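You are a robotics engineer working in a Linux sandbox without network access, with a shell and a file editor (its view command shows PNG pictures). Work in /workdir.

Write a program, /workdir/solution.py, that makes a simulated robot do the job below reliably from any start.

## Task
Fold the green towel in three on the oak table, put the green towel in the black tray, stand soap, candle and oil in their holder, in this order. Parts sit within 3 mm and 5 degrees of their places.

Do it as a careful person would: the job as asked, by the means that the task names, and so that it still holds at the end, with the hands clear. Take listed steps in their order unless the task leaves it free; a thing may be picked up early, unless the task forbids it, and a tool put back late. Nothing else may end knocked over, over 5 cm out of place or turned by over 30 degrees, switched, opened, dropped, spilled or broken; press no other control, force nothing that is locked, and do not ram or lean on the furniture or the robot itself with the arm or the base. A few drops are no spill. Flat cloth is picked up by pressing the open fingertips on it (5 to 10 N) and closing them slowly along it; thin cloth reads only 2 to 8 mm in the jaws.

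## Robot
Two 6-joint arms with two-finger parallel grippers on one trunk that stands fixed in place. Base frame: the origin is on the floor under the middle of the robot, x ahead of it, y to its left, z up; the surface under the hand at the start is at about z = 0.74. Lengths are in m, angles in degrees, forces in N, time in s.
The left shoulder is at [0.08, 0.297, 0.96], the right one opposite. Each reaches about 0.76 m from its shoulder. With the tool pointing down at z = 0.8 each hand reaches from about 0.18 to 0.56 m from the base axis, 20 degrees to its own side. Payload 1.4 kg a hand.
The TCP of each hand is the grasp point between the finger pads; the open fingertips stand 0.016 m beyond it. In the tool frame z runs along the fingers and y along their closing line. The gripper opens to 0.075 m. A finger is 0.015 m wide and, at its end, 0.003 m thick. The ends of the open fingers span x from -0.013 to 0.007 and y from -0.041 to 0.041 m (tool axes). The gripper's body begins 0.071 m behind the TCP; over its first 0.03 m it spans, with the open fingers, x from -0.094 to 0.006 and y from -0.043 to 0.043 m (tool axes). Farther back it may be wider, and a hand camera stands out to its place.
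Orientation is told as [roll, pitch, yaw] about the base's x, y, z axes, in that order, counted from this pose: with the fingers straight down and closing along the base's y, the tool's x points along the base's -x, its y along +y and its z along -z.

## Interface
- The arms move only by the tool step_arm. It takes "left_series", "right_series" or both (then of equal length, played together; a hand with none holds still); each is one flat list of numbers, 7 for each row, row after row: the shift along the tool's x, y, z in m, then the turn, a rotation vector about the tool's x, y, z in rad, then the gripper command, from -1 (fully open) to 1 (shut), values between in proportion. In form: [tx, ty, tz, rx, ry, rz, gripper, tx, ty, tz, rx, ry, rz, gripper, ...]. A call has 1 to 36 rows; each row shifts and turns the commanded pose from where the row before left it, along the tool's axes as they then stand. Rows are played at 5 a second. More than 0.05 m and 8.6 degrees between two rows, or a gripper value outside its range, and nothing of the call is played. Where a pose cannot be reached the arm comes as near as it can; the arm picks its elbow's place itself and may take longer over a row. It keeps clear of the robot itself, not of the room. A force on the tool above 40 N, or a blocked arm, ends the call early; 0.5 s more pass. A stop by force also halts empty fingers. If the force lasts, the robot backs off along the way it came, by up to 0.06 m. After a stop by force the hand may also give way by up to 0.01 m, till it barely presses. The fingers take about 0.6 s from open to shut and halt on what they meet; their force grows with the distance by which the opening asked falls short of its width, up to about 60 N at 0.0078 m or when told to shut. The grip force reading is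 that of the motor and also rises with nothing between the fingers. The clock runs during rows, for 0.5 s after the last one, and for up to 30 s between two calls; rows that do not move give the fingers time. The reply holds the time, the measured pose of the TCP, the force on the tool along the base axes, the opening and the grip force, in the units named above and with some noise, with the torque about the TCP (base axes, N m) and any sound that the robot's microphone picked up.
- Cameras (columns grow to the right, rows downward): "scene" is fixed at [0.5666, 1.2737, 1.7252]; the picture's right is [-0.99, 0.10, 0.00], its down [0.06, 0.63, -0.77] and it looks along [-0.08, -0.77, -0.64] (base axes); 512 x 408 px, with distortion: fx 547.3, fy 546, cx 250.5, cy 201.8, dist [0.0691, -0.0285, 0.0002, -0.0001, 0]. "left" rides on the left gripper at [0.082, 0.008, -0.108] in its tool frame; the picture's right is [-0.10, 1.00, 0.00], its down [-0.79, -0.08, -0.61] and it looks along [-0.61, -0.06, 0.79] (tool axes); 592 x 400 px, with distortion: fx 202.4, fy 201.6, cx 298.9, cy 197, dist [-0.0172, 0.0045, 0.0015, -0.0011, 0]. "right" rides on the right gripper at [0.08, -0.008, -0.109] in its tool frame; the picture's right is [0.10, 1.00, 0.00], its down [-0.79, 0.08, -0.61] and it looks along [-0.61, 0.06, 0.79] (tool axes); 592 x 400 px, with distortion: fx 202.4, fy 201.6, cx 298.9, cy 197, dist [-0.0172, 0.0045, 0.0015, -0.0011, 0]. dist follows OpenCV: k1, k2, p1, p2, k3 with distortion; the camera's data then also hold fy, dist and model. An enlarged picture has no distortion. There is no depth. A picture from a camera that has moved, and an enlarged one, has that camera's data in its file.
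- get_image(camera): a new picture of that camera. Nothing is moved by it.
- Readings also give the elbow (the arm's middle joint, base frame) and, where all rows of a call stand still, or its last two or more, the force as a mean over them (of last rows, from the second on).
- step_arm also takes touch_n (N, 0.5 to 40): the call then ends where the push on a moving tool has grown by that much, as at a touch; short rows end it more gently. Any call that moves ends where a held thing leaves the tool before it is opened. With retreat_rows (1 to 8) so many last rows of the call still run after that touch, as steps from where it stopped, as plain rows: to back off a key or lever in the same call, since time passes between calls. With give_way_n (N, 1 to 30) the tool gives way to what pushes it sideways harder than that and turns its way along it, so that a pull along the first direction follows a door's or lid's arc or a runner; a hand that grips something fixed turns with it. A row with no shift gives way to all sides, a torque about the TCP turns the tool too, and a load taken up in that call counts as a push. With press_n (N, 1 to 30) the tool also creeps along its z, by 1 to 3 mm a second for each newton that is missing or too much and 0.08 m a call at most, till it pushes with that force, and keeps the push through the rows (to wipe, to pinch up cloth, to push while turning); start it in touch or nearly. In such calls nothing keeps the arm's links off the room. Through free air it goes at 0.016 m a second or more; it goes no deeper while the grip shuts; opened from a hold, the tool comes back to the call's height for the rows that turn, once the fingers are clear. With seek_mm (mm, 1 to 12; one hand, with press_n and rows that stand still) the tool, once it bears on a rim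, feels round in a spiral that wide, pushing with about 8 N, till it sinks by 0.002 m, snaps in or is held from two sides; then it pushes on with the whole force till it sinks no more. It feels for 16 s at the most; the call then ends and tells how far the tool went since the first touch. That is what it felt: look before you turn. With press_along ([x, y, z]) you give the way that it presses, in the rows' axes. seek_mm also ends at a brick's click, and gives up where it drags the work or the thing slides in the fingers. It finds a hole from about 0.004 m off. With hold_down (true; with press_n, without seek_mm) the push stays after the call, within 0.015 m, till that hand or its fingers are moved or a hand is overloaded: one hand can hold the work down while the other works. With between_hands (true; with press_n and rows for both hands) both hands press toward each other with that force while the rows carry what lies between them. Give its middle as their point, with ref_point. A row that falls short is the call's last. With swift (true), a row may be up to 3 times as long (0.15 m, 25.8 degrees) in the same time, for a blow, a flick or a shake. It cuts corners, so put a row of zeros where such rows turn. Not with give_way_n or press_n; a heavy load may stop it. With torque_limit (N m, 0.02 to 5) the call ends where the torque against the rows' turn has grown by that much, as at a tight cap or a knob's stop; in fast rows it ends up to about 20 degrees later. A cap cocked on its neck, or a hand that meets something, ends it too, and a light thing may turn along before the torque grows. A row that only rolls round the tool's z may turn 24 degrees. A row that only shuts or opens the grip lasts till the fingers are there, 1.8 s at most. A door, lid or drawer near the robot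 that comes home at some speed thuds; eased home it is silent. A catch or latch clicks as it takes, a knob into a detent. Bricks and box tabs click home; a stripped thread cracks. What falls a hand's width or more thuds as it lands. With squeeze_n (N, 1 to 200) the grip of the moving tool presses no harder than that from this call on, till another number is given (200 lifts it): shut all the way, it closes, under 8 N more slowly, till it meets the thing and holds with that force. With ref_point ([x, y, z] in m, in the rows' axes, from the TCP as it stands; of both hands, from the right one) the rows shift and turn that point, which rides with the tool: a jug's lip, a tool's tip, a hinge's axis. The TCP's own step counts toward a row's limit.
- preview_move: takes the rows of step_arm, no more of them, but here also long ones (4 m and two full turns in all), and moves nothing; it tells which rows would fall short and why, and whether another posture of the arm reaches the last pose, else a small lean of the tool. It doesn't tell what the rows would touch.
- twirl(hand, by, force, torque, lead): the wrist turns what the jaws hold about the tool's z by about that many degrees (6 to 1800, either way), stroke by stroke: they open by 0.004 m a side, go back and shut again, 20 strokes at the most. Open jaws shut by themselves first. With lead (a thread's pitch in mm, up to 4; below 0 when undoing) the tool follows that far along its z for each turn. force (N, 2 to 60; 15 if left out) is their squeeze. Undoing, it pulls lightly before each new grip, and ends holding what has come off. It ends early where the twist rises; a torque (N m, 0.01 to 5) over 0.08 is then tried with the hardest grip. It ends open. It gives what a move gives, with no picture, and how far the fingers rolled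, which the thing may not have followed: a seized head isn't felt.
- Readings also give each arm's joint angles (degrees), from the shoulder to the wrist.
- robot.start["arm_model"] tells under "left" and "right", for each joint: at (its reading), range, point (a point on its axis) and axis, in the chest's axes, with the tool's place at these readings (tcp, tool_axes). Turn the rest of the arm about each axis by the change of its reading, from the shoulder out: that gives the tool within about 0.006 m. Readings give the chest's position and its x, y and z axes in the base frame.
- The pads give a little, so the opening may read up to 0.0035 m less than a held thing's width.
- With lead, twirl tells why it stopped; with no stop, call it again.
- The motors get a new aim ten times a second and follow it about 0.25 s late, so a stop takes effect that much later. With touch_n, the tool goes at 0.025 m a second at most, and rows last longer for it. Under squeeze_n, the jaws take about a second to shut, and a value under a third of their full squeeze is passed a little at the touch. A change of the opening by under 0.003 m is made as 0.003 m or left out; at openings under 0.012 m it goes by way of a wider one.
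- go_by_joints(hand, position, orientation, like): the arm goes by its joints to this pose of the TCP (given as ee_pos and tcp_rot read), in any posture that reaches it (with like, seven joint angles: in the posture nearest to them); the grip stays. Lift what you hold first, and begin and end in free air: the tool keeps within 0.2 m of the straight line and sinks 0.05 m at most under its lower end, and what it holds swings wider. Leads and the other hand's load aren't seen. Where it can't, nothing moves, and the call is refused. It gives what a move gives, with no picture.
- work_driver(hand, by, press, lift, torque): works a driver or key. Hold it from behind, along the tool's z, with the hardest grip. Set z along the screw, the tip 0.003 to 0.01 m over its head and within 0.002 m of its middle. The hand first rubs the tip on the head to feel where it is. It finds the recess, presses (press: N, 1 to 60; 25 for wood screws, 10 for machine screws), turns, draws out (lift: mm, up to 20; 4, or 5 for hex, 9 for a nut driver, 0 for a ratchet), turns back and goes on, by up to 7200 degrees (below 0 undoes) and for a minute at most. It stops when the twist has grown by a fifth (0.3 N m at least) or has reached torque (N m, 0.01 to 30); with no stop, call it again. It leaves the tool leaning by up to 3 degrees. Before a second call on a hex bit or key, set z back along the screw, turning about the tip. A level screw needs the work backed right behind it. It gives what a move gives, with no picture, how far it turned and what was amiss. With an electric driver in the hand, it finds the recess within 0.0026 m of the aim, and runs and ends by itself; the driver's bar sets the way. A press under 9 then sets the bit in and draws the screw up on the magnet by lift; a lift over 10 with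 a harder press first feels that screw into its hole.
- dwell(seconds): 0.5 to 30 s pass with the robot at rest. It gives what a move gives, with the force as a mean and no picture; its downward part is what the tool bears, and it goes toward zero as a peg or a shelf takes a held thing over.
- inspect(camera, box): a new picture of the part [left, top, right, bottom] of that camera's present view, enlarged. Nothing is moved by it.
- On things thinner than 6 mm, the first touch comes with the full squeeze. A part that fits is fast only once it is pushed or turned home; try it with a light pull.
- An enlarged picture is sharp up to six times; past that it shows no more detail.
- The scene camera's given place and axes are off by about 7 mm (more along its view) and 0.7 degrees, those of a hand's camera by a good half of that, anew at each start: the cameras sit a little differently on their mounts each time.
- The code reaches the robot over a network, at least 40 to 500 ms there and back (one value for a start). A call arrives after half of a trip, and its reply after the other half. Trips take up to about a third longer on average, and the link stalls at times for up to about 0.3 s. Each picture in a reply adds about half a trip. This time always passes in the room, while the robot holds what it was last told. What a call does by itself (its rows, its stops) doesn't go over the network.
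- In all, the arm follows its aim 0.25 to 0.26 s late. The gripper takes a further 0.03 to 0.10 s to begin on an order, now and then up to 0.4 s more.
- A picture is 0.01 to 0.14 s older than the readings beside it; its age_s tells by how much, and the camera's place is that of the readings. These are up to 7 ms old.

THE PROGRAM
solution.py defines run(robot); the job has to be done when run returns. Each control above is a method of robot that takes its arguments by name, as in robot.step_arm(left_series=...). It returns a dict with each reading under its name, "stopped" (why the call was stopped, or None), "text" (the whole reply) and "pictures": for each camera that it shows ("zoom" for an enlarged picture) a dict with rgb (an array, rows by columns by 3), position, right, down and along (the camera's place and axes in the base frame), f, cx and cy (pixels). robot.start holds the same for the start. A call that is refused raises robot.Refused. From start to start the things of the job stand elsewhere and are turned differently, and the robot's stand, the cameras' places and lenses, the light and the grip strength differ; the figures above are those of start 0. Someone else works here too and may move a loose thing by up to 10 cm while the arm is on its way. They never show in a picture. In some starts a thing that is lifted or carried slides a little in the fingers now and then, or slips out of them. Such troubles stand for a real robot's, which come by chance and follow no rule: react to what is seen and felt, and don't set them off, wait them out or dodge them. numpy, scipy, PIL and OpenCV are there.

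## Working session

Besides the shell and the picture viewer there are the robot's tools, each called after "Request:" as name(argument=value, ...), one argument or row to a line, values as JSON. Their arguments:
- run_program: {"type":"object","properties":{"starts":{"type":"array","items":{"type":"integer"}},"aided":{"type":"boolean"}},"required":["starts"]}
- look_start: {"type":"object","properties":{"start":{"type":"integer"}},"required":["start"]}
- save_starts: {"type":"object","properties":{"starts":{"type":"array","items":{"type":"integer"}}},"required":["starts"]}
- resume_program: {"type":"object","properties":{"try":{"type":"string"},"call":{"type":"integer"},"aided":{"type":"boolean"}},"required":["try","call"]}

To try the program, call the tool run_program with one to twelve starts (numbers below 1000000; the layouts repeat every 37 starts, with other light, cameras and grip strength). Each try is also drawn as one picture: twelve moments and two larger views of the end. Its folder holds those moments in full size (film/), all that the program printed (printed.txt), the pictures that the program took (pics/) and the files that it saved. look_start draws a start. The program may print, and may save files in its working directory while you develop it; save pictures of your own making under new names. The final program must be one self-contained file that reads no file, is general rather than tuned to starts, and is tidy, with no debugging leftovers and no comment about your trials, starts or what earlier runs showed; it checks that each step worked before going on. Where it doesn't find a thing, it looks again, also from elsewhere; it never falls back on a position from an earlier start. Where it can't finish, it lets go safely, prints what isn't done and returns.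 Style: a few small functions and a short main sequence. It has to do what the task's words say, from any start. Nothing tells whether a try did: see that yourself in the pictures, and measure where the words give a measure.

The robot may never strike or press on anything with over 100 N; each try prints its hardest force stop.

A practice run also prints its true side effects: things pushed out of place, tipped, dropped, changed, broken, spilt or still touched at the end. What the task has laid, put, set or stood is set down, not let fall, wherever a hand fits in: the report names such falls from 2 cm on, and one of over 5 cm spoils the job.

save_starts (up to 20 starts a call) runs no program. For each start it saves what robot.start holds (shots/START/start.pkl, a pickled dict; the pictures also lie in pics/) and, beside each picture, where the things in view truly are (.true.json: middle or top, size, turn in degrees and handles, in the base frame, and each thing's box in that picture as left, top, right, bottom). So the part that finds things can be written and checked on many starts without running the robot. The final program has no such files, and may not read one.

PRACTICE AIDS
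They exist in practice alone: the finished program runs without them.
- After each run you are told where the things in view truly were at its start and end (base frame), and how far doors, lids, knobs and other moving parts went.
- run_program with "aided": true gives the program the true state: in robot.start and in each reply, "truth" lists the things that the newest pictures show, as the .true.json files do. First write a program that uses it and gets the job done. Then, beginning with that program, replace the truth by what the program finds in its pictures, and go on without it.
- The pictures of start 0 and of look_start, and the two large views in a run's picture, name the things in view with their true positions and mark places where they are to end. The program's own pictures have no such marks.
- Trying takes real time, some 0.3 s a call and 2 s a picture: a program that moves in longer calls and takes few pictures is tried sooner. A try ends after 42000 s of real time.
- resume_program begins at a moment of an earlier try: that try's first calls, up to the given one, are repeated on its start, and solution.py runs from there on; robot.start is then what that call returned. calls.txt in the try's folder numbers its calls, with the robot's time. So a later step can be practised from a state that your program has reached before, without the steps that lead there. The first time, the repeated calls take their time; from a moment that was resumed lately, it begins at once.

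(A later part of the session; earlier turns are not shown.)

```bash
cd /workdir && cat dev/p0_core.py dev/p1_arm.py
```

```text
"""Fold the towel in three, lay it in the tray, then stand soap, candle and oil in their holder."""
from collections import namedtuple
from functools import cached_property
from itertools import chain, product

import cv2
import numpy as np
from scipy import ndimage, optimize
from scipy.spatial.transform import Rotation

TABLE = 0.74
TABLE_SIZE = (0.69, 1.18)
TRAY_SIZE = (0.359, 0.229)
TRAY_FLOOR, TRAY_RIM = TABLE + 0.005, TABLE + 0.022
UP = np.array([0.0, 0.0, 1.0])
DOWN = np.diag([-1.0, 1.0, -1.0])
rad = np.radians


class Failed(Exception):
    """A step did not work."""


# ---------------------------------------------------------------- geometry

def norm(v):
    return float(np.linalg.norm(v))


def unit(v):
    return np.asarray(v, float) / max(norm(v), 1e-12)


def heading(angle):
    return np.array([np.cos(angle), np.sin(angle), 0.0])


def azimuth(v):
    return float(np.arctan2(v[1], v[0]))


def wrap(angle, period=2 * np.pi):
    return (angle + period / 2) % period - period / 2


def at(point, z):
    return np.array([point[0], point[1], z], float)


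def turn(vector):
    return cv2.Rodrigues(np.array(vector, float))[0]


def turn_between(a, b):
    return Rotation.from_matrix(a[:3, :3].T @ b[:3, :3]).as_rotvec()


def pose(p, R=np.eye(3)):
    T = np.eye(4)
    T[:3, :3], T[:3, 3] = R, p
    return T


def motion(x):
    """The pose given by a shift and a rotation vector."""
    return pose(x[:3], turn(x[3:6]))


def upright(p, yaw):
    return pose(p, turn(yaw * UP))


def inverse(T):
    return pose(-T[:3, :3].T @ T[:3, 3], T[:3, :3].T)


def shifted(T, by):
    return pose(T[:3, 3] + by, T[:3, :3])


def blend(a, b, share):
    return pose(a[:3, 3] + share * (b[:3, 3] - a[:3, 3]), a[:3, :3] @ turn(share * turn_between(a, b)))


def apply(T, points):
    return np.asarray(points, float) @ T[:3, :3].T + T[:3, 3]


def tool(yaw, tilt=0.0, toward=None):
    """Tool axes: fingers down, turned by yaw, then leaning by tilt so that they point toward an azimuth."""
    toward = yaw if toward is None else toward
    return turn(tilt * heading(toward - np.pi / 2)) @ turn(yaw * UP) @ DOWN


def outside(T, size, points):
    """Signed distance in the plane from a rectangle to points; below zero inside it."""
    d = np.abs(apply(inverse(T), points)[..., :2]) - np.array(size[:2]) / 2
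    return np.linalg.norm(np.maximum(d, 0), axis=-1) + np.minimum(d.max(-1), 0)


def ring(radius, z, centre=(0, 0), count=32):
    a = np.linspace(0, 2 * np.pi, count, endpoint=False)
    return np.column_stack([centre[0] + radius * np.cos(a), centre[1] + radius * np.sin(a), np.full(count, z)])


def rectangle(size, z=0.0, centre=(0, 0)):
    return np.array([[centre[0] + a * size[0] / 2, centre[1] + b * size[1] / 2, z]
                     for a, b in ((1, 1), (-1, 1), (-1, -1), (1, -1))])


def along_loop(loop, step):
    """Points spread along a closed polygon, and its direction at each."""
    points, ways = [], []
    for a, b in zip(loop, np.roll(loop, -1, 0)):
        count = max(1, round(norm(b - a) / step))
        points += [a + (b - a) * (i + 0.5) / count for i in range(count)]
        ways += [unit(b - a)] * count
    return np.array(points), np.array(ways)


# ---------------------------------------------------------------- kinematics

UPPER_ARM, FOREARM, WRIST_DROP = 0.264, 0.25224, 0.074
WRIST = np.array([-0.044, 0.0, -0.1663])
FOREARM_KINK = rad(13.76)


def joints_for(shoulder, T):
    """Joint angles for a tool pose, and the degrees left to the nearest limit (below zero: out of reach)."""
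    w = apply(T, WRIST) - shoulder
    swing = azimuth(w)
    M = turn(-swing * UP) @ T[:3, :3]
    pitch = np.arctan2(-M[0, 2], -M[2, 2])
    r = np.hypot(w[0], w[1]) - 0.02 + WRIST_DROP * np.sin(pitch)
    h = w[2] + WRIST_DROP * np.cos(pitch)
    c = (r * r + h * h - UPPER_ARM ** 2 - FOREARM ** 2) / (2 * UPPER_ARM * FOREARM)
    bend = np.arccos(np.clip(c, -1, 1))
    lift = np.arctan2(r, h) - np.arctan2(FOREARM * np.sin(bend), UPPER_ARM + FOREARM * np.cos(bend))
    q = np.array([swing, lift, bend, wrap(np.pi + pitch - lift - bend - FOREARM_KINK),
                  np.arcsin(np.clip(M[1, 2], -1, 1)), np.arctan2(-M[1, 0], M[1, 1])])
    degrees = np.degrees(q)
    slack = min((degrees - [-140, -60, 12, -88, -88, -118]).min(), ([140, 118, 146, 88, 88, 118] - degrees).min())
    return q, slack - 100 * max(abs(c) - 1, 0)


def pose_for(shoulder, q):
    pitch = q[1] + q[2] + q[3] + FOREARM_KINK - np.pi
    r = 0.02 + UPPER_ARM * np.sin(q[1]) + FOREARM * np.sin(q[1] + q[2]) - WRIST_DROP * np.sin(pitch)
    h = UPPER_ARM * np.cos(q[1]) + FOREARM * np.cos(q[1] + q[2]) - WRIST_DROP * np.cos(pitch)
    R = turn(q[0] * UP) @ turn([0, pitch, 0]) @ turn([q[4], 0, 0]) @ turn(q[5] * UP) @ DOWN
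    return pose(shoulder + r * heading(q[0]) + h * UP - R @ WRIST, R)


# ---------------------------------------------------------------- pictures

WOOD = np.array([1.0, 0.72, 0.42])


def pose_of_picture(picture):
    axes = np.column_stack([picture[key] for key in ("right", "down", "along")])
    return pose(picture["position"], Rotation.from_matrix(axes).as_matrix())


class View:
    """A picture with its camera model and the colour classes of its pixels."""

    def __init__(self, picture, gains=1.0):
        self.rgb = (picture["rgb"] * (np.ones(3) * gains / 255)).astype(np.float32)
        self.size = np.array(self.rgb.shape[1::-1])
        self.stated = self.T = pose_of_picture(picture)
        self.f = np.array([picture["f"], picture.get("fy", picture["f"])], float)
        self.c = np.array([picture["cx"], picture["cy"]], float)
        self.dist = np.array(picture.get("dist", np.zeros(5)), float)
        self.hidden = np.zeros(self.rgb.shape[:2], bool)

    def pixels(self, points, T=None):
        local = apply(inverse(self.T if T is None else T), points)
        x, y = np.moveaxis(local[..., :2] / np.maximum(local[..., 2:], 1e-3), -1, 0)
        k1, k2, p1, p2, k3 = self.dist
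        r2 = np.minimum(x * x + y * y, 4.0)
        gain = 1 + r2 * (k1 + r2 * (k2 + r2 * k3))
        near = r2 < 4.0
        u = x * gain + near * (2 * p1 * x * y + p2 * (r2 + 2 * x * x))
        v = y * gain + near * (2 * p2 * x * y + p1 * (r2 + 2 * y * y))
        return np.stack([u, v], -1) * self.f + self.c

    def rays(self, pixels):
        plain = (np.asarray(pixels, float) - self.c) / self.f
        flat = cv2.undistortPoints(plain.reshape(-1, 1, 2), np.eye(3), self.dist).reshape(plain.shape)
        return np.concatenate([flat, np.ones_like(flat[..., :1])], -1) @ self.T[:3, :3].T

    def on_plane(self, pixels, z=TABLE):
        rays = self.rays(pixels)
        return self.T[:3, 3] + rays * (z - self.T[2, 3]) / np.minimum(rays[..., 2:], -1e-3)

    def shows(self, pixels, border=0):
        return np.all((pixels >= border) & (pixels <= self.size - 1 - border), axis=-1)

    def scale(self, point):
        """Pixels per metre at a point."""
        return self.f[0] / max(apply(inverse(self.T), point)[2], 0.02)

    def cover(self, points, border=0):
        """The pixels covered by the convex hull of some points, with a border so many pixels wide."""
        image = np.zeros(self.size[::-1], np.uint8)
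        loop = cv2.convexHull(np.clip(self.pixels(points), -1e4, 1e4).round().astype(np.int32))
        cv2.fillConvexPoly(image, loop, 1)
        cv2.polylines(image, [loop], True, 1, int(np.clip(2 * border, 1, 250)))
        return image > 0

    @cached_property
    def smooth(self):
        return cv2.split(cv2.GaussianBlur(self.rgb, (0, 0), 0.7))

    @cached_property
    def hsv(self):
        return cv2.split(cv2.cvtColor(cv2.merge(self.smooth), cv2.COLOR_RGB2HSV))

    def mask(self, colour):
        h, s, v = self.hsv
        return {"wood": lambda: (h > 26) & (h < 40) & (s > 0.49) & (s < 0.75) & (v > 0.3),
                "stone": lambda: (h > 15) & (h < 55) & (s < 0.44) & (v > 0.45),
                "black": lambda: (v < 0.2) | ((s < 0.4) & (v < 0.62) & ((h < 50) | (s < 0.15))),
                "towel": lambda: (h > 38) & (h < 170) & (np.log(cv2.merge(self.smooth) + 0.02) @ [-0.62, 1, -0.38] > 0.06),
                "hem": lambda: (h > 20) & (h < 70) & (s > 0.1) & (s < 0.46) & (v > 0.3),
                "soap": lambda: (h > 265) & (h < 358) & (s > 0.12) & (s < 0.55) & (v > 0.2),
                "candle": lambda: ((h < 21) | (h > 355)) & (s > 0.58) & (v > 0.25),
                "oil": lambda: (h > 205) & (h < 262) & (s > 0.35) & (v > 0.12)}[colour]()

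    def contrast(self, name):
        """An image in which the named thing is brighter than what lies round it; the own hand is left out."""
        r, g, b = self.smooth
        image = {"table": lambda: r - b, "tray": lambda: b - r, "holder": lambda: b, "soap": lambda: 2 * (b - g),
                 "candle": lambda: 2 * (0.72 * r - g), "oil": lambda: (b - 0.42 * r) / (r + b + 0.04)}[name]()
        return np.where(self.hidden, np.nan, image)


def sample(image, pixels):
    """Values of an image at pixels, zero outside of it."""
    pixels = np.clip(pixels, -1e4, 1e4).astype(np.float32)
    grid = pixels if pixels.ndim == 3 else pixels[None]
    values = cv2.remap(np.asarray(image, np.float32), grid, None, cv2.INTER_LINEAR)
    return values if pixels.ndim == 3 else values[0]


def plan_grid(T, half, step):
    """A square grid of points in the x-y plane of a pose; columns run along its x."""
    line = np.arange(-round(half / step), round(half / step) + 1) * step
    x, y = np.meshgrid(line, line)
    return apply(T, np.stack([x, y, 0 * x], -1))


def white_balance(picture):
    """Gains that give the oak its usual colour in this camera."""
    view = View(picture)
    colours = sample(view.rgb, view.pixels(plan_grid(pose([0.53, -0.1, TABLE]), 0.25, 0.005))).reshape(-1, 3)
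    oak = colours[(colours[:, 0] > 1.5 * colours[:, 2]) & (colours[:, 0] > 1.15 * colours[:, 1]) & (colours[:, 0] > 0.3)]
    return WOOD / np.median(oak / oak[:, :1], axis=0) if len(oak) > 50 else np.ones(3)


def blobs(mask, least):
    """Pixel lists of a mask's connected parts, the largest first."""
    count, labels, stats, _ = cv2.connectedComponentsWithStats(mask.astype(np.uint8))
    order = sorted(range(1, count), key=lambda i: -stats[i, cv2.CC_STAT_AREA])
    return [np.argwhere(labels == i)[:, ::-1].astype(float) for i in order if stats[i, cv2.CC_STAT_AREA] >= least]


def hull_middle(pixels):
    """Centre and area of the convex hull of some pixels."""
    m = cv2.moments(cv2.convexHull((pixels - pixels[0]).astype(np.float32)))
    return pixels[0] + np.array([m["m10"], m["m01"]]) / max(m["m00"], 1e-9), m["m00"]


# ---------------------------------------------------------------- cameras and arms

TIP, WIDEST = 0.016, 0.075
CAMERA_PLACE = np.array([0.081, 0.0, -0.109])
USUAL_SAG = rad([0.3, 0.25, 0.6, 0.3])


class Camera:
    """Takes pictures and gives them their calibrated pose."""

    def __init__(self, robot, name, leeway):
        self.robot, self.name = robot, name
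        self.leeway, self.errors = leeway, np.zeros(len(leeway))
        self.first = pose_of_picture(robot.start["pictures"][name])
        self.gains = white_balance(robot.start["pictures"][name])

    def look(self):
        return self.view_of(self.robot.get_image(camera=self.name)["pictures"][self.name])

    def zoom(self, view, points):
        """An enlarged picture of the part of the present view that holds some points."""
        pixels = np.clip(view.pixels(points), 0, view.size - 1)
        half = (view.size - 1) / 2 * np.clip((np.ptp(pixels, axis=0) / view.size).max(), 1 / 6, 1)
        middle = np.clip((pixels.min(0) + pixels.max(0)) / 2, half, view.size - 1 - half)
        reply = self.robot.inspect(camera=self.name, box=[int(v) for v in np.r_[middle - half, middle + half]])
        return self.view_of(reply["pictures"]["zoom"], view)

    def view_of(self, picture, whole=None):
        view = View(picture, self.gains)
        view.source, view.lens = self, (whole or view).stated
        view.T = self.camera_pose(view)
        return view


class SceneCamera(Camera):
    def __init__(self, robot):
        super().__init__(robot, "scene", np.r_[0.007, 0.007, 0.012, rad([0.7, 0.7, 0.7, 1.5])])

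    def camera_pose(self, view):
        return upright(0, self.errors[6]) @ self.first @ motion(self.errors) @ inverse(self.first) @ view.stated


def gravity_loads(q):
    """How hard gravity turns the four joints that carry the hand, each on a scale of about one."""
    pitch = q[1] + q[2] + q[3] + FOREARM_KINK - np.pi
    hand = -0.8 * np.sin(pitch) - 0.1 * np.cos(pitch)
    fore = np.sin(q[1] + q[2]) + 0.35 * hand
    return np.array([np.sin(q[1]) + 0.6 * fore, fore, hand, -np.sin(q[4]) * np.cos(pitch)])


def hand_parts(width):
    """The two fingers and the body of the gripper, as corners of convex shapes in the tool frame."""
    finger = np.array([[x, width / 2 + y, z] for z, xs, thick in (
        (TIP, (-0.011, 0.005), 0.003), (-0.04, (-0.025, 0.011), 0.017), (-0.064, (-0.03, 0.011), 0.021))
        for x in xs for y in (0, thick)])
    return finger, finger * [1, -1, 1], np.array(list(product((-0.094, 0.01), (-0.043, 0.043), (-0.067, -0.1))))


class Arm(Camera):
    """An arm with its hand camera. Its errors are those of the joints, their sag, the camera and the shoulder."""

    def __init__(self, robot, name):
        super().__init__(robot, name, np.r_[rad([1.0] * 3 + [2.0] * 3), rad([0.3] * 4), [0.005] * 3, rad([0.4] * 3),
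                                            [0.002] * 3, rad([0.4, 0.9, 0.3])])
        self.side = 1 if name == "left" else -1
        self.shoulder = np.array([0.06, 0.3 * self.side, 0.96])
        self.opening = WIDEST
        self.take(robot.start)
        self.mount = inverse(self.read) @ self.first

    def take(self, reply):
        axes = Rotation.from_euler("xyz", reply[self.name + "_tcp_rot"], degrees=True).as_matrix() @ DOWN
        self.read = pose(reply[self.name + "_ee_pos"], axes)
        self.width = reply[self.name + "_grip_width"]

    def slip(self, q):
        return self.errors[:6] + np.r_[0, (USUAL_SAG + self.errors[6:10]) * gravity_loads(q), 0]

    def stand(self):
        return pose(self.shoulder) @ motion(self.errors[16:]) @ pose(-self.shoulder)

    def to_true(self, read):
        q = joints_for(self.shoulder, read)[0]
        return self.stand() @ pose_for(self.shoulder, q + self.slip(q))

    def to_read(self, T):
        q = joints_for(self.shoulder, inverse(self.stand()) @ T)[0]
        return pose_for(self.shoulder, q - self.slip(q))

    @property
    def T(self):
        return self.to_true(self.read)

    @property
    def tip(self):
        return apply(self.T, TIP * UP)

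    def hand_pose(self, view):
        return self.to_true(view.lens @ inverse(self.mount))

    def camera_pose(self, view):
        on_mount = pose(CAMERA_PLACE) @ motion(self.errors[10:16]) @ pose(-CAMERA_PLACE) @ self.mount
        return self.hand_pose(view) @ on_mount @ inverse(view.lens) @ view.stated

    def view_of(self, picture, whole=None):
        view = super().view_of(picture, whole)
        view.hand = self.hand_pose(view)
        view.hidden = np.any([view.cover(apply(view.hand, part), view.f[0] / 60) for part in hand_parts(self.width)], 0)
        return view

    def slack(self, T):
        return joints_for(self.shoulder, T)[1]

    def bearing(self, point):
        return azimuth(point - self.shoulder)

    def balls(self, T):
        """Balls (x, y, z, radius) that enclose the arm in a pose."""
        q = joints_for(self.shoulder, T)[0]
        out = heading(q[0])
        elbow = self.shoulder + (0.02 + UPPER_ARM * np.sin(q[1])) * out + UPPER_ARM * np.cos(q[1]) * UP
        wrist = elbow + FOREARM * (np.sin(q[1] + q[2]) * out + np.cos(q[1] + q[2]) * UP)
        links = np.vstack([np.linspace(self.shoulder, elbow, 5), np.linspace(elbow, wrist, 6)[1:]])
        hand = apply(T, [WRIST, [-0.044, 0, -0.1], [-0.005, 0, -0.045], [0, 0, 0], [0.03, 0, -0.12], CAMERA_PLACE])
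        return np.column_stack([np.vstack([links, hand]), [0.045] * 10 + [0.05, 0.065, 0.045, 0.025, 0.03, 0.03]])

    def leaning(self, point, yaw=None, least=0, slack=8):
        """The pose with the fingertips at a point, leaning outward no more than it must; None out of reach."""
        toward = self.bearing(point)
        for tilt in rad(np.arange(least, 125, 2.0)):
            T = pose(point, tool(toward if yaw is None else yaw, tilt, toward)) @ pose(-TIP * UP)
            if self.slack(T) >= slack:
                return T
        return None

    def parked(self):
        return self.leaning(self.shoulder + 0.25 * heading(self.side * rad(100)) + 0.05 * UP, least=16)

    def arc(self, T, start=None):
        """Poses on the way to a pose on which all joints turn evenly."""
        a, b = (joints_for(self.shoulder, end)[0] for end in (self.T if start is None else start, T))
        return [pose_for(self.shoulder, q) for q in np.linspace(a, b, 13)[1:]]


def gap_between(a, b):
    return float((np.linalg.norm(a[:, None, :3] - b[:, :3], axis=-1) - a[:, None, 3] - b[:, 3]).min())


# ---------------------------------------------------------------- motion

def play(rows, **options):
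    """Play rows of (pose as read, opening) for one arm or both; returns why it stopped early, or None."""
    last = {arm: arm.read for arm in rows}
    for first in range(0, len(next(iter(rows.values()))), 36):
        series = {arm: [] for arm in rows}
        for arm in rows:
            for T, arm.opening in rows[arm][first:first + 36]:
                series[arm] += [*apply(inverse(last[arm]), T[:3, 3]), *turn_between(last[arm], T),
                                np.clip(1 - 2 * arm.opening / WIDEST, -1, 1)]
                last[arm] = T
        reply = arm.robot.step_arm(**{a.name + "_series": [float(v) for v in series[a]] for a in rows}, **options)
        for arm in rows:
            arm.take(reply)
        if reply["stopped"]:
            return reply["stopped"]
    return None


def move(paths, step=0.04, rest=0, **options):
    """Take one arm, or both in step, through lists of true poses, by rows no longer than step."""
    stations = {arm: [arm.read] + [arm.to_read(T) for T in path] for arm, path in paths.items()}
    lengths = np.max([[max(norm(b[:3, 3] - a[:3, 3]) / step, norm(turn_between(a, b)) / min(0.14, 5 * step), 1e-6)
                       for a, b in zip(poses, poses[1:])] for poses in stations.values()], axis=0)
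    marks = np.r_[0, np.cumsum(lengths)]
    places = np.interp(np.linspace(0, marks[-1], int(marks[-1]) + 2)[1:], marks, np.arange(len(marks)))
    legs = [(min(int(place), len(lengths) - 1), place) for place in np.r_[places, [places[-1]] * rest]]
    stopped = play({arm: [(blend(poses[i], poses[i + 1], place - i), arm.opening) for i, place in legs]
                    for arm, poses in stations.items()}, **options)
    if stopped:
        raise Failed("a move was stopped: " + stopped)
    for arm, poses in stations.items():
        if norm(arm.read[:3, 3] - poses[-1][:3, 3]) > 0.03:
            raise Failed(f"the {arm.name} hand did not get where it was sent")


def settle(arm, T, within=0.001):
    """Go straight to a nearby pose, and make up for what the soft joints fall short by."""
    for _ in range(4):
        move({arm: [T]}, step=0.02, rest=1)
        if norm(arm.T[:3, 3] - T[:3, 3]) < within:
            return


def set_jaws(arms, opening, rows=4, **options):
    return play({arm: [(arm.read, value) for value in np.linspace(min(arm.width, WIDEST), opening, rows + 1)[1:]]
                 for arm in arms}, **options)
```

```bash
cd /workdir && cat dev/p2_things.py dev/p3_calib.py dev/p4_cell.py
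```

```text
# ---------------------------------------------------------------- rigid things

HOLDER_SIZE, PLATE = (0.128, 0.109), 0.014
ITEMS = ("soap", "candle", "oil")
SEATS = {"soap": (0.0, 0.0354), "candle": (-0.0282, -0.0208), "oil": (0.033, -0.0206)}
RIMS = [along_loop(rectangle((0.0655, 0.0235), PLATE + 0.011, SEATS["soap"]), 0.005)[0],
        ring(0.0257, PLATE + 0.011, SEATS["candle"]), ring(0.019, PLATE + 0.014, SEATS["oil"])]


class Thing:
    """A rigid thing: the corners of its convex shape, and the pose of the middle of its foot."""

    def __init__(self, name, shape, size):
        self.name, self.shape, self.size = name, np.vstack(shape), size
        self.T = None

    @property
    def middle(self):
        return apply(self.T, self.size[2] / 2 * UP)

    @property
    def points(self):
        return apply(self.T, self.shape)

    def outline(self, view, T=None):
        """The corners of the shape that form its outline in a view."""
        pixels = view.pixels(apply(self.T if T is None else T, self.shape)).astype(np.float32)
        return self.shape[cv2.convexHull(pixels, returnPoints=False)[:, 0]]

    def blot(self, view, T=None):
        """Centre and area of its outline in a view."""
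        return hull_middle(view.pixels(apply(self.T if T is None else T, self.shape)))


def rounded(size, radius, z):
    corners = ring(radius, z, count=20) @ turn(np.pi / 20 * UP).T
    return corners + np.sign(corners) * [size[0] / 2 - radius, size[1] / 2 - radius, 0]


def box(size, edge):
    inner = np.array(size[:2]) - 2 * edge
    return [rectangle(inner, 0), rectangle(inner, size[2])] + [
        rectangle(inner + grown, z) for z in (edge, size[2] - edge) for grown in ((2 * edge, 0), (0, 2 * edge))]


def new_things():
    return {thing.name: thing for thing in (
        Thing("table", [rectangle(TABLE_SIZE)], TABLE_SIZE + (0.0,)),
        Thing("tray", [rounded(TRAY_SIZE, 0.012, z) for z in (0.002, 0.018)], TRAY_SIZE + (0.022,)),
        Thing("holder", [rectangle(HOLDER_SIZE, PLATE)], HOLDER_SIZE + (0.03,)),
        Thing("soap", box((0.0595, 0.0178, 0.06), 0.002), (0.06, 0.018, 0.06)),
        Thing("candle", [ring(0.0227, 0.001), ring(0.0227, 0.053), ring(0.021, 0.055)], (0.046, 0.046, 0.055)),
        Thing("oil", [ring(0.0165, 0), ring(0.0165, 0.058), ring(0.011, 0.084)], (0.033, 0.033, 0.084)))}


def edge_matches(thing, view, reach):
    """Points on a thing's outline, and for each the nearby edge of the picture: pixel, normal and strength."""
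    points, ways = along_loop(thing.outline(view), max(thing.size) / 25)
    pixels = view.pixels(apply(thing.T, points))
    ahead = view.pixels(apply(thing.T, points + 1e-3 * ways)) - pixels
    normals = np.column_stack([ahead[:, 1], -ahead[:, 0]]) / (np.linalg.norm(ahead, axis=1, keepdims=True) + 1e-9)
    span = np.clip(reach * view.scale(thing.middle), 2, 60)
    offsets = np.arange(-span - 1, span + 1.01, 0.5)
    lines = pixels[:, None] + offsets[:, None] * normals[:, None]
    values = sample(view.contrast(thing.name), lines)
    drop = np.nan_to_num(values[:, :-4] - values[:, 4:]) * (view.shows(lines, 1) & np.isfinite(values)).all(1)[:, None]
    best = np.argmax(drop * (1 - 0.5 * (offsets[2:-2] / span) ** 2), axis=1)
    peak = np.maximum(drop, 0) ** 2 * (np.abs(np.arange(drop.shape[1]) - best[:, None]) <= 3)
    found = pixels + normals * ((peak @ offsets[2:-2]) / (peak.sum(1) + 1e-12))[:, None]
    return points, found, normals, np.clip(drop[np.arange(len(best)), best] / 0.06, 0, 1)


def refine(thing, views, reaches, leeway=(0.05, 0.05, 0, 0, 0, 0.5)):
    """Fit a thing's pose to the edges in some views; returns the share of its outline that matches."""
    scales = [view.scale(thing.middle) for view in views]
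    start, x = thing.T, np.zeros(6)
    for reach in reaches:
        matches = [edge_matches(thing, view, reach) for view in views]
        strength = np.concatenate([match[3] for match in matches])

        def gaps(x):
            T = start @ motion(x * leeway)
            return np.concatenate([((view.pixels(apply(T, points)) - found) * normals).sum(1) / max(reach * scale / 4, 0.5)
                                   for view, scale, (points, found, normals, _) in zip(views, scales, matches)])

        x = optimize.least_squares(lambda x: np.r_[gaps(x) * strength, x], x, loss="cauchy", max_nfev=12).x
        thing.T = start @ motion(x * leeway)
    return float(np.mean((np.abs(gaps(x)) < 2) * strength))


def best_rectangle(view, thing, filling, yaws, step, allowed=None):
    """Score and pose of the rectangle with the clearest edges, among those that a mask fills well."""
    image, best = view.contrast(thing.name), (-np.inf, None)
    a, b = (round(side / 2 / step) for side in thing.size[:2])
    for yaw in yaws:
        grid = plan_grid(upright([0.5, -0.1, TABLE + thing.shape[:, 2].max()], yaw), 0.8 + a * step, step)
        pixels = view.pixels(grid)
        values = np.where(view.shows(pixels), sample(image, pixels), np.nan)
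        score = cv2.blur(sample(filling, pixels), (2 * a + 1, 2 * b + 1))
        for axis, half, length in ((1, a, (1, 2 * b + 1)), (0, b, (2 * a + 1, 1))):
            rise = np.nan_to_num(np.roll(values, -1, axis) - np.roll(values, 1, axis))
            rise = cv2.blur(np.clip(rise / 0.12, -1, 1), length)
            score += (np.roll(rise, half, axis) - np.roll(rise, -half, axis)) / 4
        if allowed is not None:
            score[~allowed(grid)] = -np.inf
        cell = np.unravel_index(np.argmax(score), score.shape)
        best = max(best, (score[cell], upright(at(grid[cell], TABLE), yaw)), key=lambda entry: entry[0])
    return best


def brass_share(view, T):
    """How well the parts of the holder that differ from its stone agree with its rims in this pose."""
    walls = np.zeros(view.size[::-1], np.uint8)
    for rim, share in product(RIMS, np.linspace(0, 1, 8)):
        loop = view.pixels(apply(T, rim - share * (rim[0, 2] - PLATE) * UP))
        cv2.polylines(walls, [loop.round().astype(np.int32)], True, 1, max(1, round(0.002 * view.scale(T[:3, 3]))))
    plate = view.cover(apply(T, rectangle(np.array(HOLDER_SIZE) - 0.01, PLATE))) & ~view.hidden
    if not walls[plate].any():
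        return 0.0
    colour = view.hsv[1][plate]
    return float(np.nan_to_num(np.corrcoef(walls[plate], np.abs(colour - np.median(colour)))[0, 1]))


def overlap(a, b):
    return (a & b).sum() / max((a | b).sum(), 1)


def spot_item(item, view, table):
    """Set an item's pose from the best patch of its colour on the table; returns whether there is one."""
    mask = view.mask(item.name) & ~view.hidden
    for pixels in blobs(mask, 4):
        middle = view.on_plane(pixels.mean(0), TABLE + item.size[2] / 2)
        area = len(pixels) / view.scale(middle) ** 2
        if outside(table.T, TABLE_SIZE, middle) < 0 and (0.00003 if item.name == "oil" else 0.0005) < area < 0.008:
            item.T = max((upright(at(middle, TABLE), yaw) for yaw in rad(range(0, 180 if item.name == "soap" else 1, 10))),
                         key=lambda T: overlap(view.cover(apply(T, item.shape)), mask))
            return True
    return False


def spot_flat(thing, view, table):
    """Set the pose of the tray or the holder from its rectangle on the table; returns whether it shows."""
    colour, step = {"tray": ("black", 0.01), "holder": ("stone", 0.005)}[thing.name]
    score, T = best_rectangle(view, thing, view.mask(colour) * 0.6, rad(np.arange(-90, 90, 6)), step,
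                              lambda grid: outside(table.T, TABLE_SIZE, grid) < -0.04)
    if score > 0.55:
        thing.T = T
    return score > 0.55


def sharpen(thing, view):
    """Fit a thing that is roughly known to a close view; returns the share of its outline that matches."""
    if thing.name == "tray":
        return refine(thing, [view], (0.04, 0.02, 0.012))
    if thing.name in ITEMS:
        return refine(thing, [view], (0.03, 0.015, 0.007, 0.003))
    start, tries = thing.T, []
    for quarter in range(4):
        thing.T = start @ upright(0, quarter * np.pi / 2)
        tries.append((refine(thing, [view], (0.015, 0.007, 0.004)), thing.T))
    share, thing.T = max(tries, key=lambda entry: 0.3 * entry[0] + brass_share(view, entry[1]))
    return share


# ---------------------------------------------------------------- calibration

FINGERTIPS = np.array([[0.004, -0.0397, TIP], [0.004, 0.0397, TIP]])


def colour_blot(thing, view):
    """Middle of the patch of a thing's colour near where it is expected, if that shows whole; else None."""
    expected, area = thing.blot(view)
    spoilt = ndimage.binary_dilation(view.hidden, border_value=1)
    for pixels in blobs(view.mask(thing.name), max(0.5 * area, 25)):
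        middle, size = hull_middle(pixels)
        if norm(middle - expected) < 0.05 * view.scale(thing.middle) + 0.12 * view.f[0] and 0.6 < size / area < 1.4:
            return None if spoilt[tuple(pixels.astype(int).T[::-1])].any() else middle
    return None


def adjust(views, things, errors_in, trust=1.0):
    """Fit the calibration of the views' cameras and the things' places so that errors_in(view) gets small."""
    sources = list(dict.fromkeys(view.source for view in views))
    places = [thing.T for thing in things]
    leeway = np.concatenate([source.leeway for source in sources] + [[0.03, 0.03, 0.2]] * len(things))

    def errors(x, chosen=views):
        values = x * leeway
        for source in sources:
            source.errors, values = np.split(values, [len(source.leeway)])
        for thing, T, (dx, dy, yaw) in zip(things, places, values.reshape(-1, 3)):
            thing.T = T @ upright([dx, dy, 0], yaw)
        for view in chosen:
            view.T = view.source.camera_pose(view)
        return np.concatenate([errors_in(view) for view in chosen])

    x = np.concatenate([source.errors / source.leeway for source in sources] + [np.zeros(3 * len(things))])
    for softness in (8, 3, 1, 1):
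        now = errors(x)
        slopes = np.column_stack([(errors(x + 0.01 * step) - now) / 0.01 for step in np.eye(len(x))])
        change = np.zeros(len(x))
        for _ in range(6):
            weighed = trust * slopes.T / (1 + ((now + slopes @ change) / softness) ** 2)
            change = np.linalg.solve(weighed @ slopes + np.eye(len(x)), -weighed @ now - x)
        x += change
    return errors(x)


def fingertip_pixels(views):
    """Where the two open fingertips show in a hand's camera: the ends of what stays dark in all its views."""
    found = []
    for expected in views[0].pixels(apply(views[0].hand, FINGERTIPS)):
        window = expected + np.stack(np.meshgrid(*[np.arange(-16, 16.1, 0.25)] * 2), -1)
        light = np.percentile([sample(view.rgb[..., 0], window) for view in views], 80, axis=0)
        finger = blobs(light <= np.percentile(light, [5, 70]).mean(), 1)[0]
        found.append(expected - 16 + finger[finger[:, 1] < finger[:, 1].min() + 6].mean(0) / 4)
    return np.array(found)


def calibrate(views, things):
    """Calibrate arms and cameras from views of resting things: by patches of colour first, then by edges."""
    marks = [things[name] for name in ("soap", "candle")]
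    blots = {view: [(thing, colour_blot(thing, view)) for thing in marks] for view in views}
    tours = {view.source: [v for v in views if v.source is view.source] for view in views if isinstance(view.source, Arm)}
    tips = {tour[0]: fingertip_pixels(tour) for tour in tours.values()}

    def tip_errors(view):
        return (view.pixels(apply(view.source.hand_pose(view), FINGERTIPS)) - tips[view]).ravel() if view in tips else []

    def blot_errors(view):
        return np.r_[tip_errors(view), np.ravel([(thing.blot(view)[0] - middle) / (0.003 * view.f[0])
                                                 for thing, middle in blots[view] if middle is not None])]

    def edge_errors(view):
        return np.concatenate([np.tile(tip_errors(view), 10)] + [
            ((view.pixels(apply(thing.T, points)) - found) * normals).sum(1)[strength > 0.9]
            / (0.002 * view.f[0] + 0.1 * reach * view.scale(thing.middle))
            for thing, points, found, normals, strength in matches[view]])

    adjust(views, marks, blot_errors)
    marks += [things[name] for name in ("tray", "holder")]
    for reach in (0.03, 0.012, 0.005):
        matches = {view: [(thing, *edge_matches(thing, view, reach)) for thing in marks] for view in views}
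        errors = adjust(views, marks, edge_errors, trust=0.1)
    return float(np.median(np.abs(errors)))


def in_clear_view(arm, T, points):
    """Which points the hand's camera would see beyond the fingers in a tool pose."""
    local = apply(inverse(T @ arm.mount), points)
    x, y = (local[:, :2] / np.maximum(local[:, 2:], 1e-3)).T
    return (np.abs(x) < 1.25) & (y > -0.85) & (y < -0.2 + 0.45 * np.maximum(np.abs(x) - 0.3, 0))


def looking_at(point, place, yaw):
    """The tool pose at a place from which the hand's camera has a point in its clear view."""
    axes = tool(yaw)
    for _ in range(3):
        now, wanted = axes @ unit([-0.2, 0, 1]), unit(point - place - axes @ CAMERA_PLACE)
        axes = turn(np.cross(now, wanted)) @ axes
    return pose(place, axes)


def roomy(arm, T, table):
    """Whether a hand that looks about in this pose keeps well away from all things, the robot and the wall."""
    hand = arm.balls(T)[10:]
    return (arm.slack(T) > 8 and (hand[:, 2] - hand[:, 3]).min() > 0.87 and (hand[:, 0] - hand[:, 3]).min() > 0.16
            and arm.side * T[1, 3] > -0.15 and apply(inverse(table.T), hand[:, :3])[:, 0].max() < 0.24)


def tour_poses(arm, things, count=10):
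    """Widely differing poses over the table from which the hand's camera sees many of the marks."""
    random, choices = np.random.default_rng(0), []
    marks = np.array([things[name].middle for name in ("soap", "candle", "holder", "tray")])
    for _ in range(2500):
        place = random.uniform([0.22, -0.15, 0.91], [0.62, 0.5, 1.12]) * [1, arm.side, 1]
        T = looking_at(random.dirichlet([0.7] * 4) @ marks, place, arm.bearing(place) + random.uniform(-1.9, 1.9))
        seen = in_clear_view(arm, T, marks)
        if T[2, 2] < -0.4 and seen[:2].any() and roomy(arm, T, things["table"]):
            choices.append((min(seen.sum(), 3), joints_for(arm.shoulder, T)[0]))
    if len(choices) < count:
        raise Failed(f"the {arm.name} hand's camera cannot see enough of the things")
    choices = [q for _, q in sorted(choices, key=lambda entry: -entry[0])[:max(100, len(choices) // 2)]]
    scaled = np.array(choices) * [1.5, 1, 1, 1, 1.5, 0.7]
    chosen, order = [0], [joints_for(arm.shoulder, arm.T)[0]]
    while len(chosen) < count:
        chosen.append(int(np.linalg.norm(scaled[:, None] - scaled[chosen], axis=-1).min(1).argmax()))
    while chosen:
        order.append(choices[chosen.pop(int(np.argmin([np.abs(choices[i] - order[-1]).max() for i in chosen])))])
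    return [pose_for(arm.shoulder, q) for q in order[1:]]


# ---------------------------------------------------------------- the work place

CLEAR = TABLE + 0.13


class Cell:
    """The robot and what it knows of the things on the table."""

    def __init__(self, robot):
        self.robot = robot
        self.left, self.right = self.arms = Arm(robot, "left"), Arm(robot, "right")
        self.scene = SceneCamera(robot)
        self.things = new_things()
        self.table, self.tray, self.holder = (self.things[name] for name in ("table", "tray", "holder"))

    def other(self, arm):
        return self.right if arm is self.left else self.left


def lowest_point(T):
    return min(apply(T, part)[:, 2].min() for part in hand_parts(WIDEST) + (CAMERA_PLACE[None] + [0.025, 0, 0],))


def over_things(T):
    return shifted(T, max(CLEAR - lowest_point(T), 0) * UP)


def way_to(arm, T):
    """Poses that lead up from the table, across above all things, and down to a pose."""
    start = over_things(arm.T)
    return [start] + [over_things(station) for station in arm.arc(over_things(T), start)] + [T]


def travel(goals, rest=0):
    move({arm: way_to(arm, T) for arm, T in goals.items()}, step=0.045, rest=rest)


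def park(*arms):
    goals = {arm: arm.parked() for arm in arms if norm(arm.T[:3, 3] - arm.parked()[:3, 3]) > 0.03}
    if goals:
        travel(goals)


def surroundings(thing, border):
    return apply(thing.T, np.vstack([ring(norm(thing.size[:2]) / 2 + border, z, count=8) for z in (0, thing.size[2])]))


def spot(cell, thing, view):
    return (spot_item if thing.name in ITEMS else spot_flat)(thing, view, cell.table)


def scene_views(cell, view):
    """The scene camera's view and enlarged parts of it that cover the table, each with the whole view."""
    yield view, view
    for y, x in product((0.4, 0.05, -0.35), (-0.17, 0.17)):
        yield cell.scene.zoom(view, apply(cell.table.T, rectangle((0.42, 0.46), 0.03, (x, y)))), view


def hand_views(cell):
    """Views of the table from the hands' cameras, one arm at a time; the other has to be parked."""
    for arm in cell.arms:
        for y, x in product((0.3, 0.0, -0.3), (-0.15, 0.15)):
            target = apply(cell.table.T, [x, y * arm.side, 0])
            place = np.clip(at(target, 1.0) * [1, arm.side, 1], [0.3, -0.1, 0], [0.45, 0.5, 2]) * [1, arm.side, 1]
            T = looking_at(target, place, arm.bearing(place))
            if roomy(arm, T, cell.table):
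                travel({arm: T}, rest=1)
                yield (arm.look(),) * 2
        park(arm)


def find(cell, thing, views):
    """Look for a thing in one view after another; returns a close view of it."""
    for part, whole in views:
        if spot(cell, thing, part):
            close = whole.source.zoom(whole, surroundings(thing, 0.04))
            if sharpen(thing, close) > 0.45:
                return close
    raise Failed(f"the {thing.name} is not to be seen")


def survey(cell, names=("tray", "holder") + ITEMS):
    """Find the table and the named things, with the arms out of the way; returns the views that show them."""
    park(*cell.arms)
    views = [cell.scene.look()]
    cell.table.T = best_rectangle(views[0], cell.table, views[0].mask("wood") * 0.5, rad(np.arange(-60, 61, 2)), 0.012)[1]
    refine(cell.table, views, (0.03, 0.015, 0.008))
    for name in names:
        views.append(find(cell, cell.things[name], chain(scene_views(cell, views[0]), hand_views(cell))))
        if views[-1].source is not cell.scene:
            park(*cell.arms)
    return views


def get_bearings(cell):
    """Find all things, and calibrate the arms and cameras on them while none of them moves."""
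    marks = [cell.things[name] for name in ("tray", "holder", "soap", "candle")]
    for _ in range(3):
        views = survey(cell)
        for arm in cell.arms:
            for T in tour_poses(arm, cell.things):
                travel({arm: T}, rest=1)
                views.append(arm.look())
            park(arm)
        misfit = calibrate(views, cell.things)
        before = [mark.middle for mark in marks]
        survey(cell)
        log("misfit", misfit, [round(1000 * norm(mark.middle - place)) for mark, place in zip(marks, before)])
        if misfit < 0.7 and all(norm(mark.middle - place) < 0.012 for mark, place in zip(marks, before)):
            return
        for camera in (*cell.arms, cell.scene):
            camera.errors = 0 * camera.errors
    raise Failed("the cameras could not be calibrated")
```

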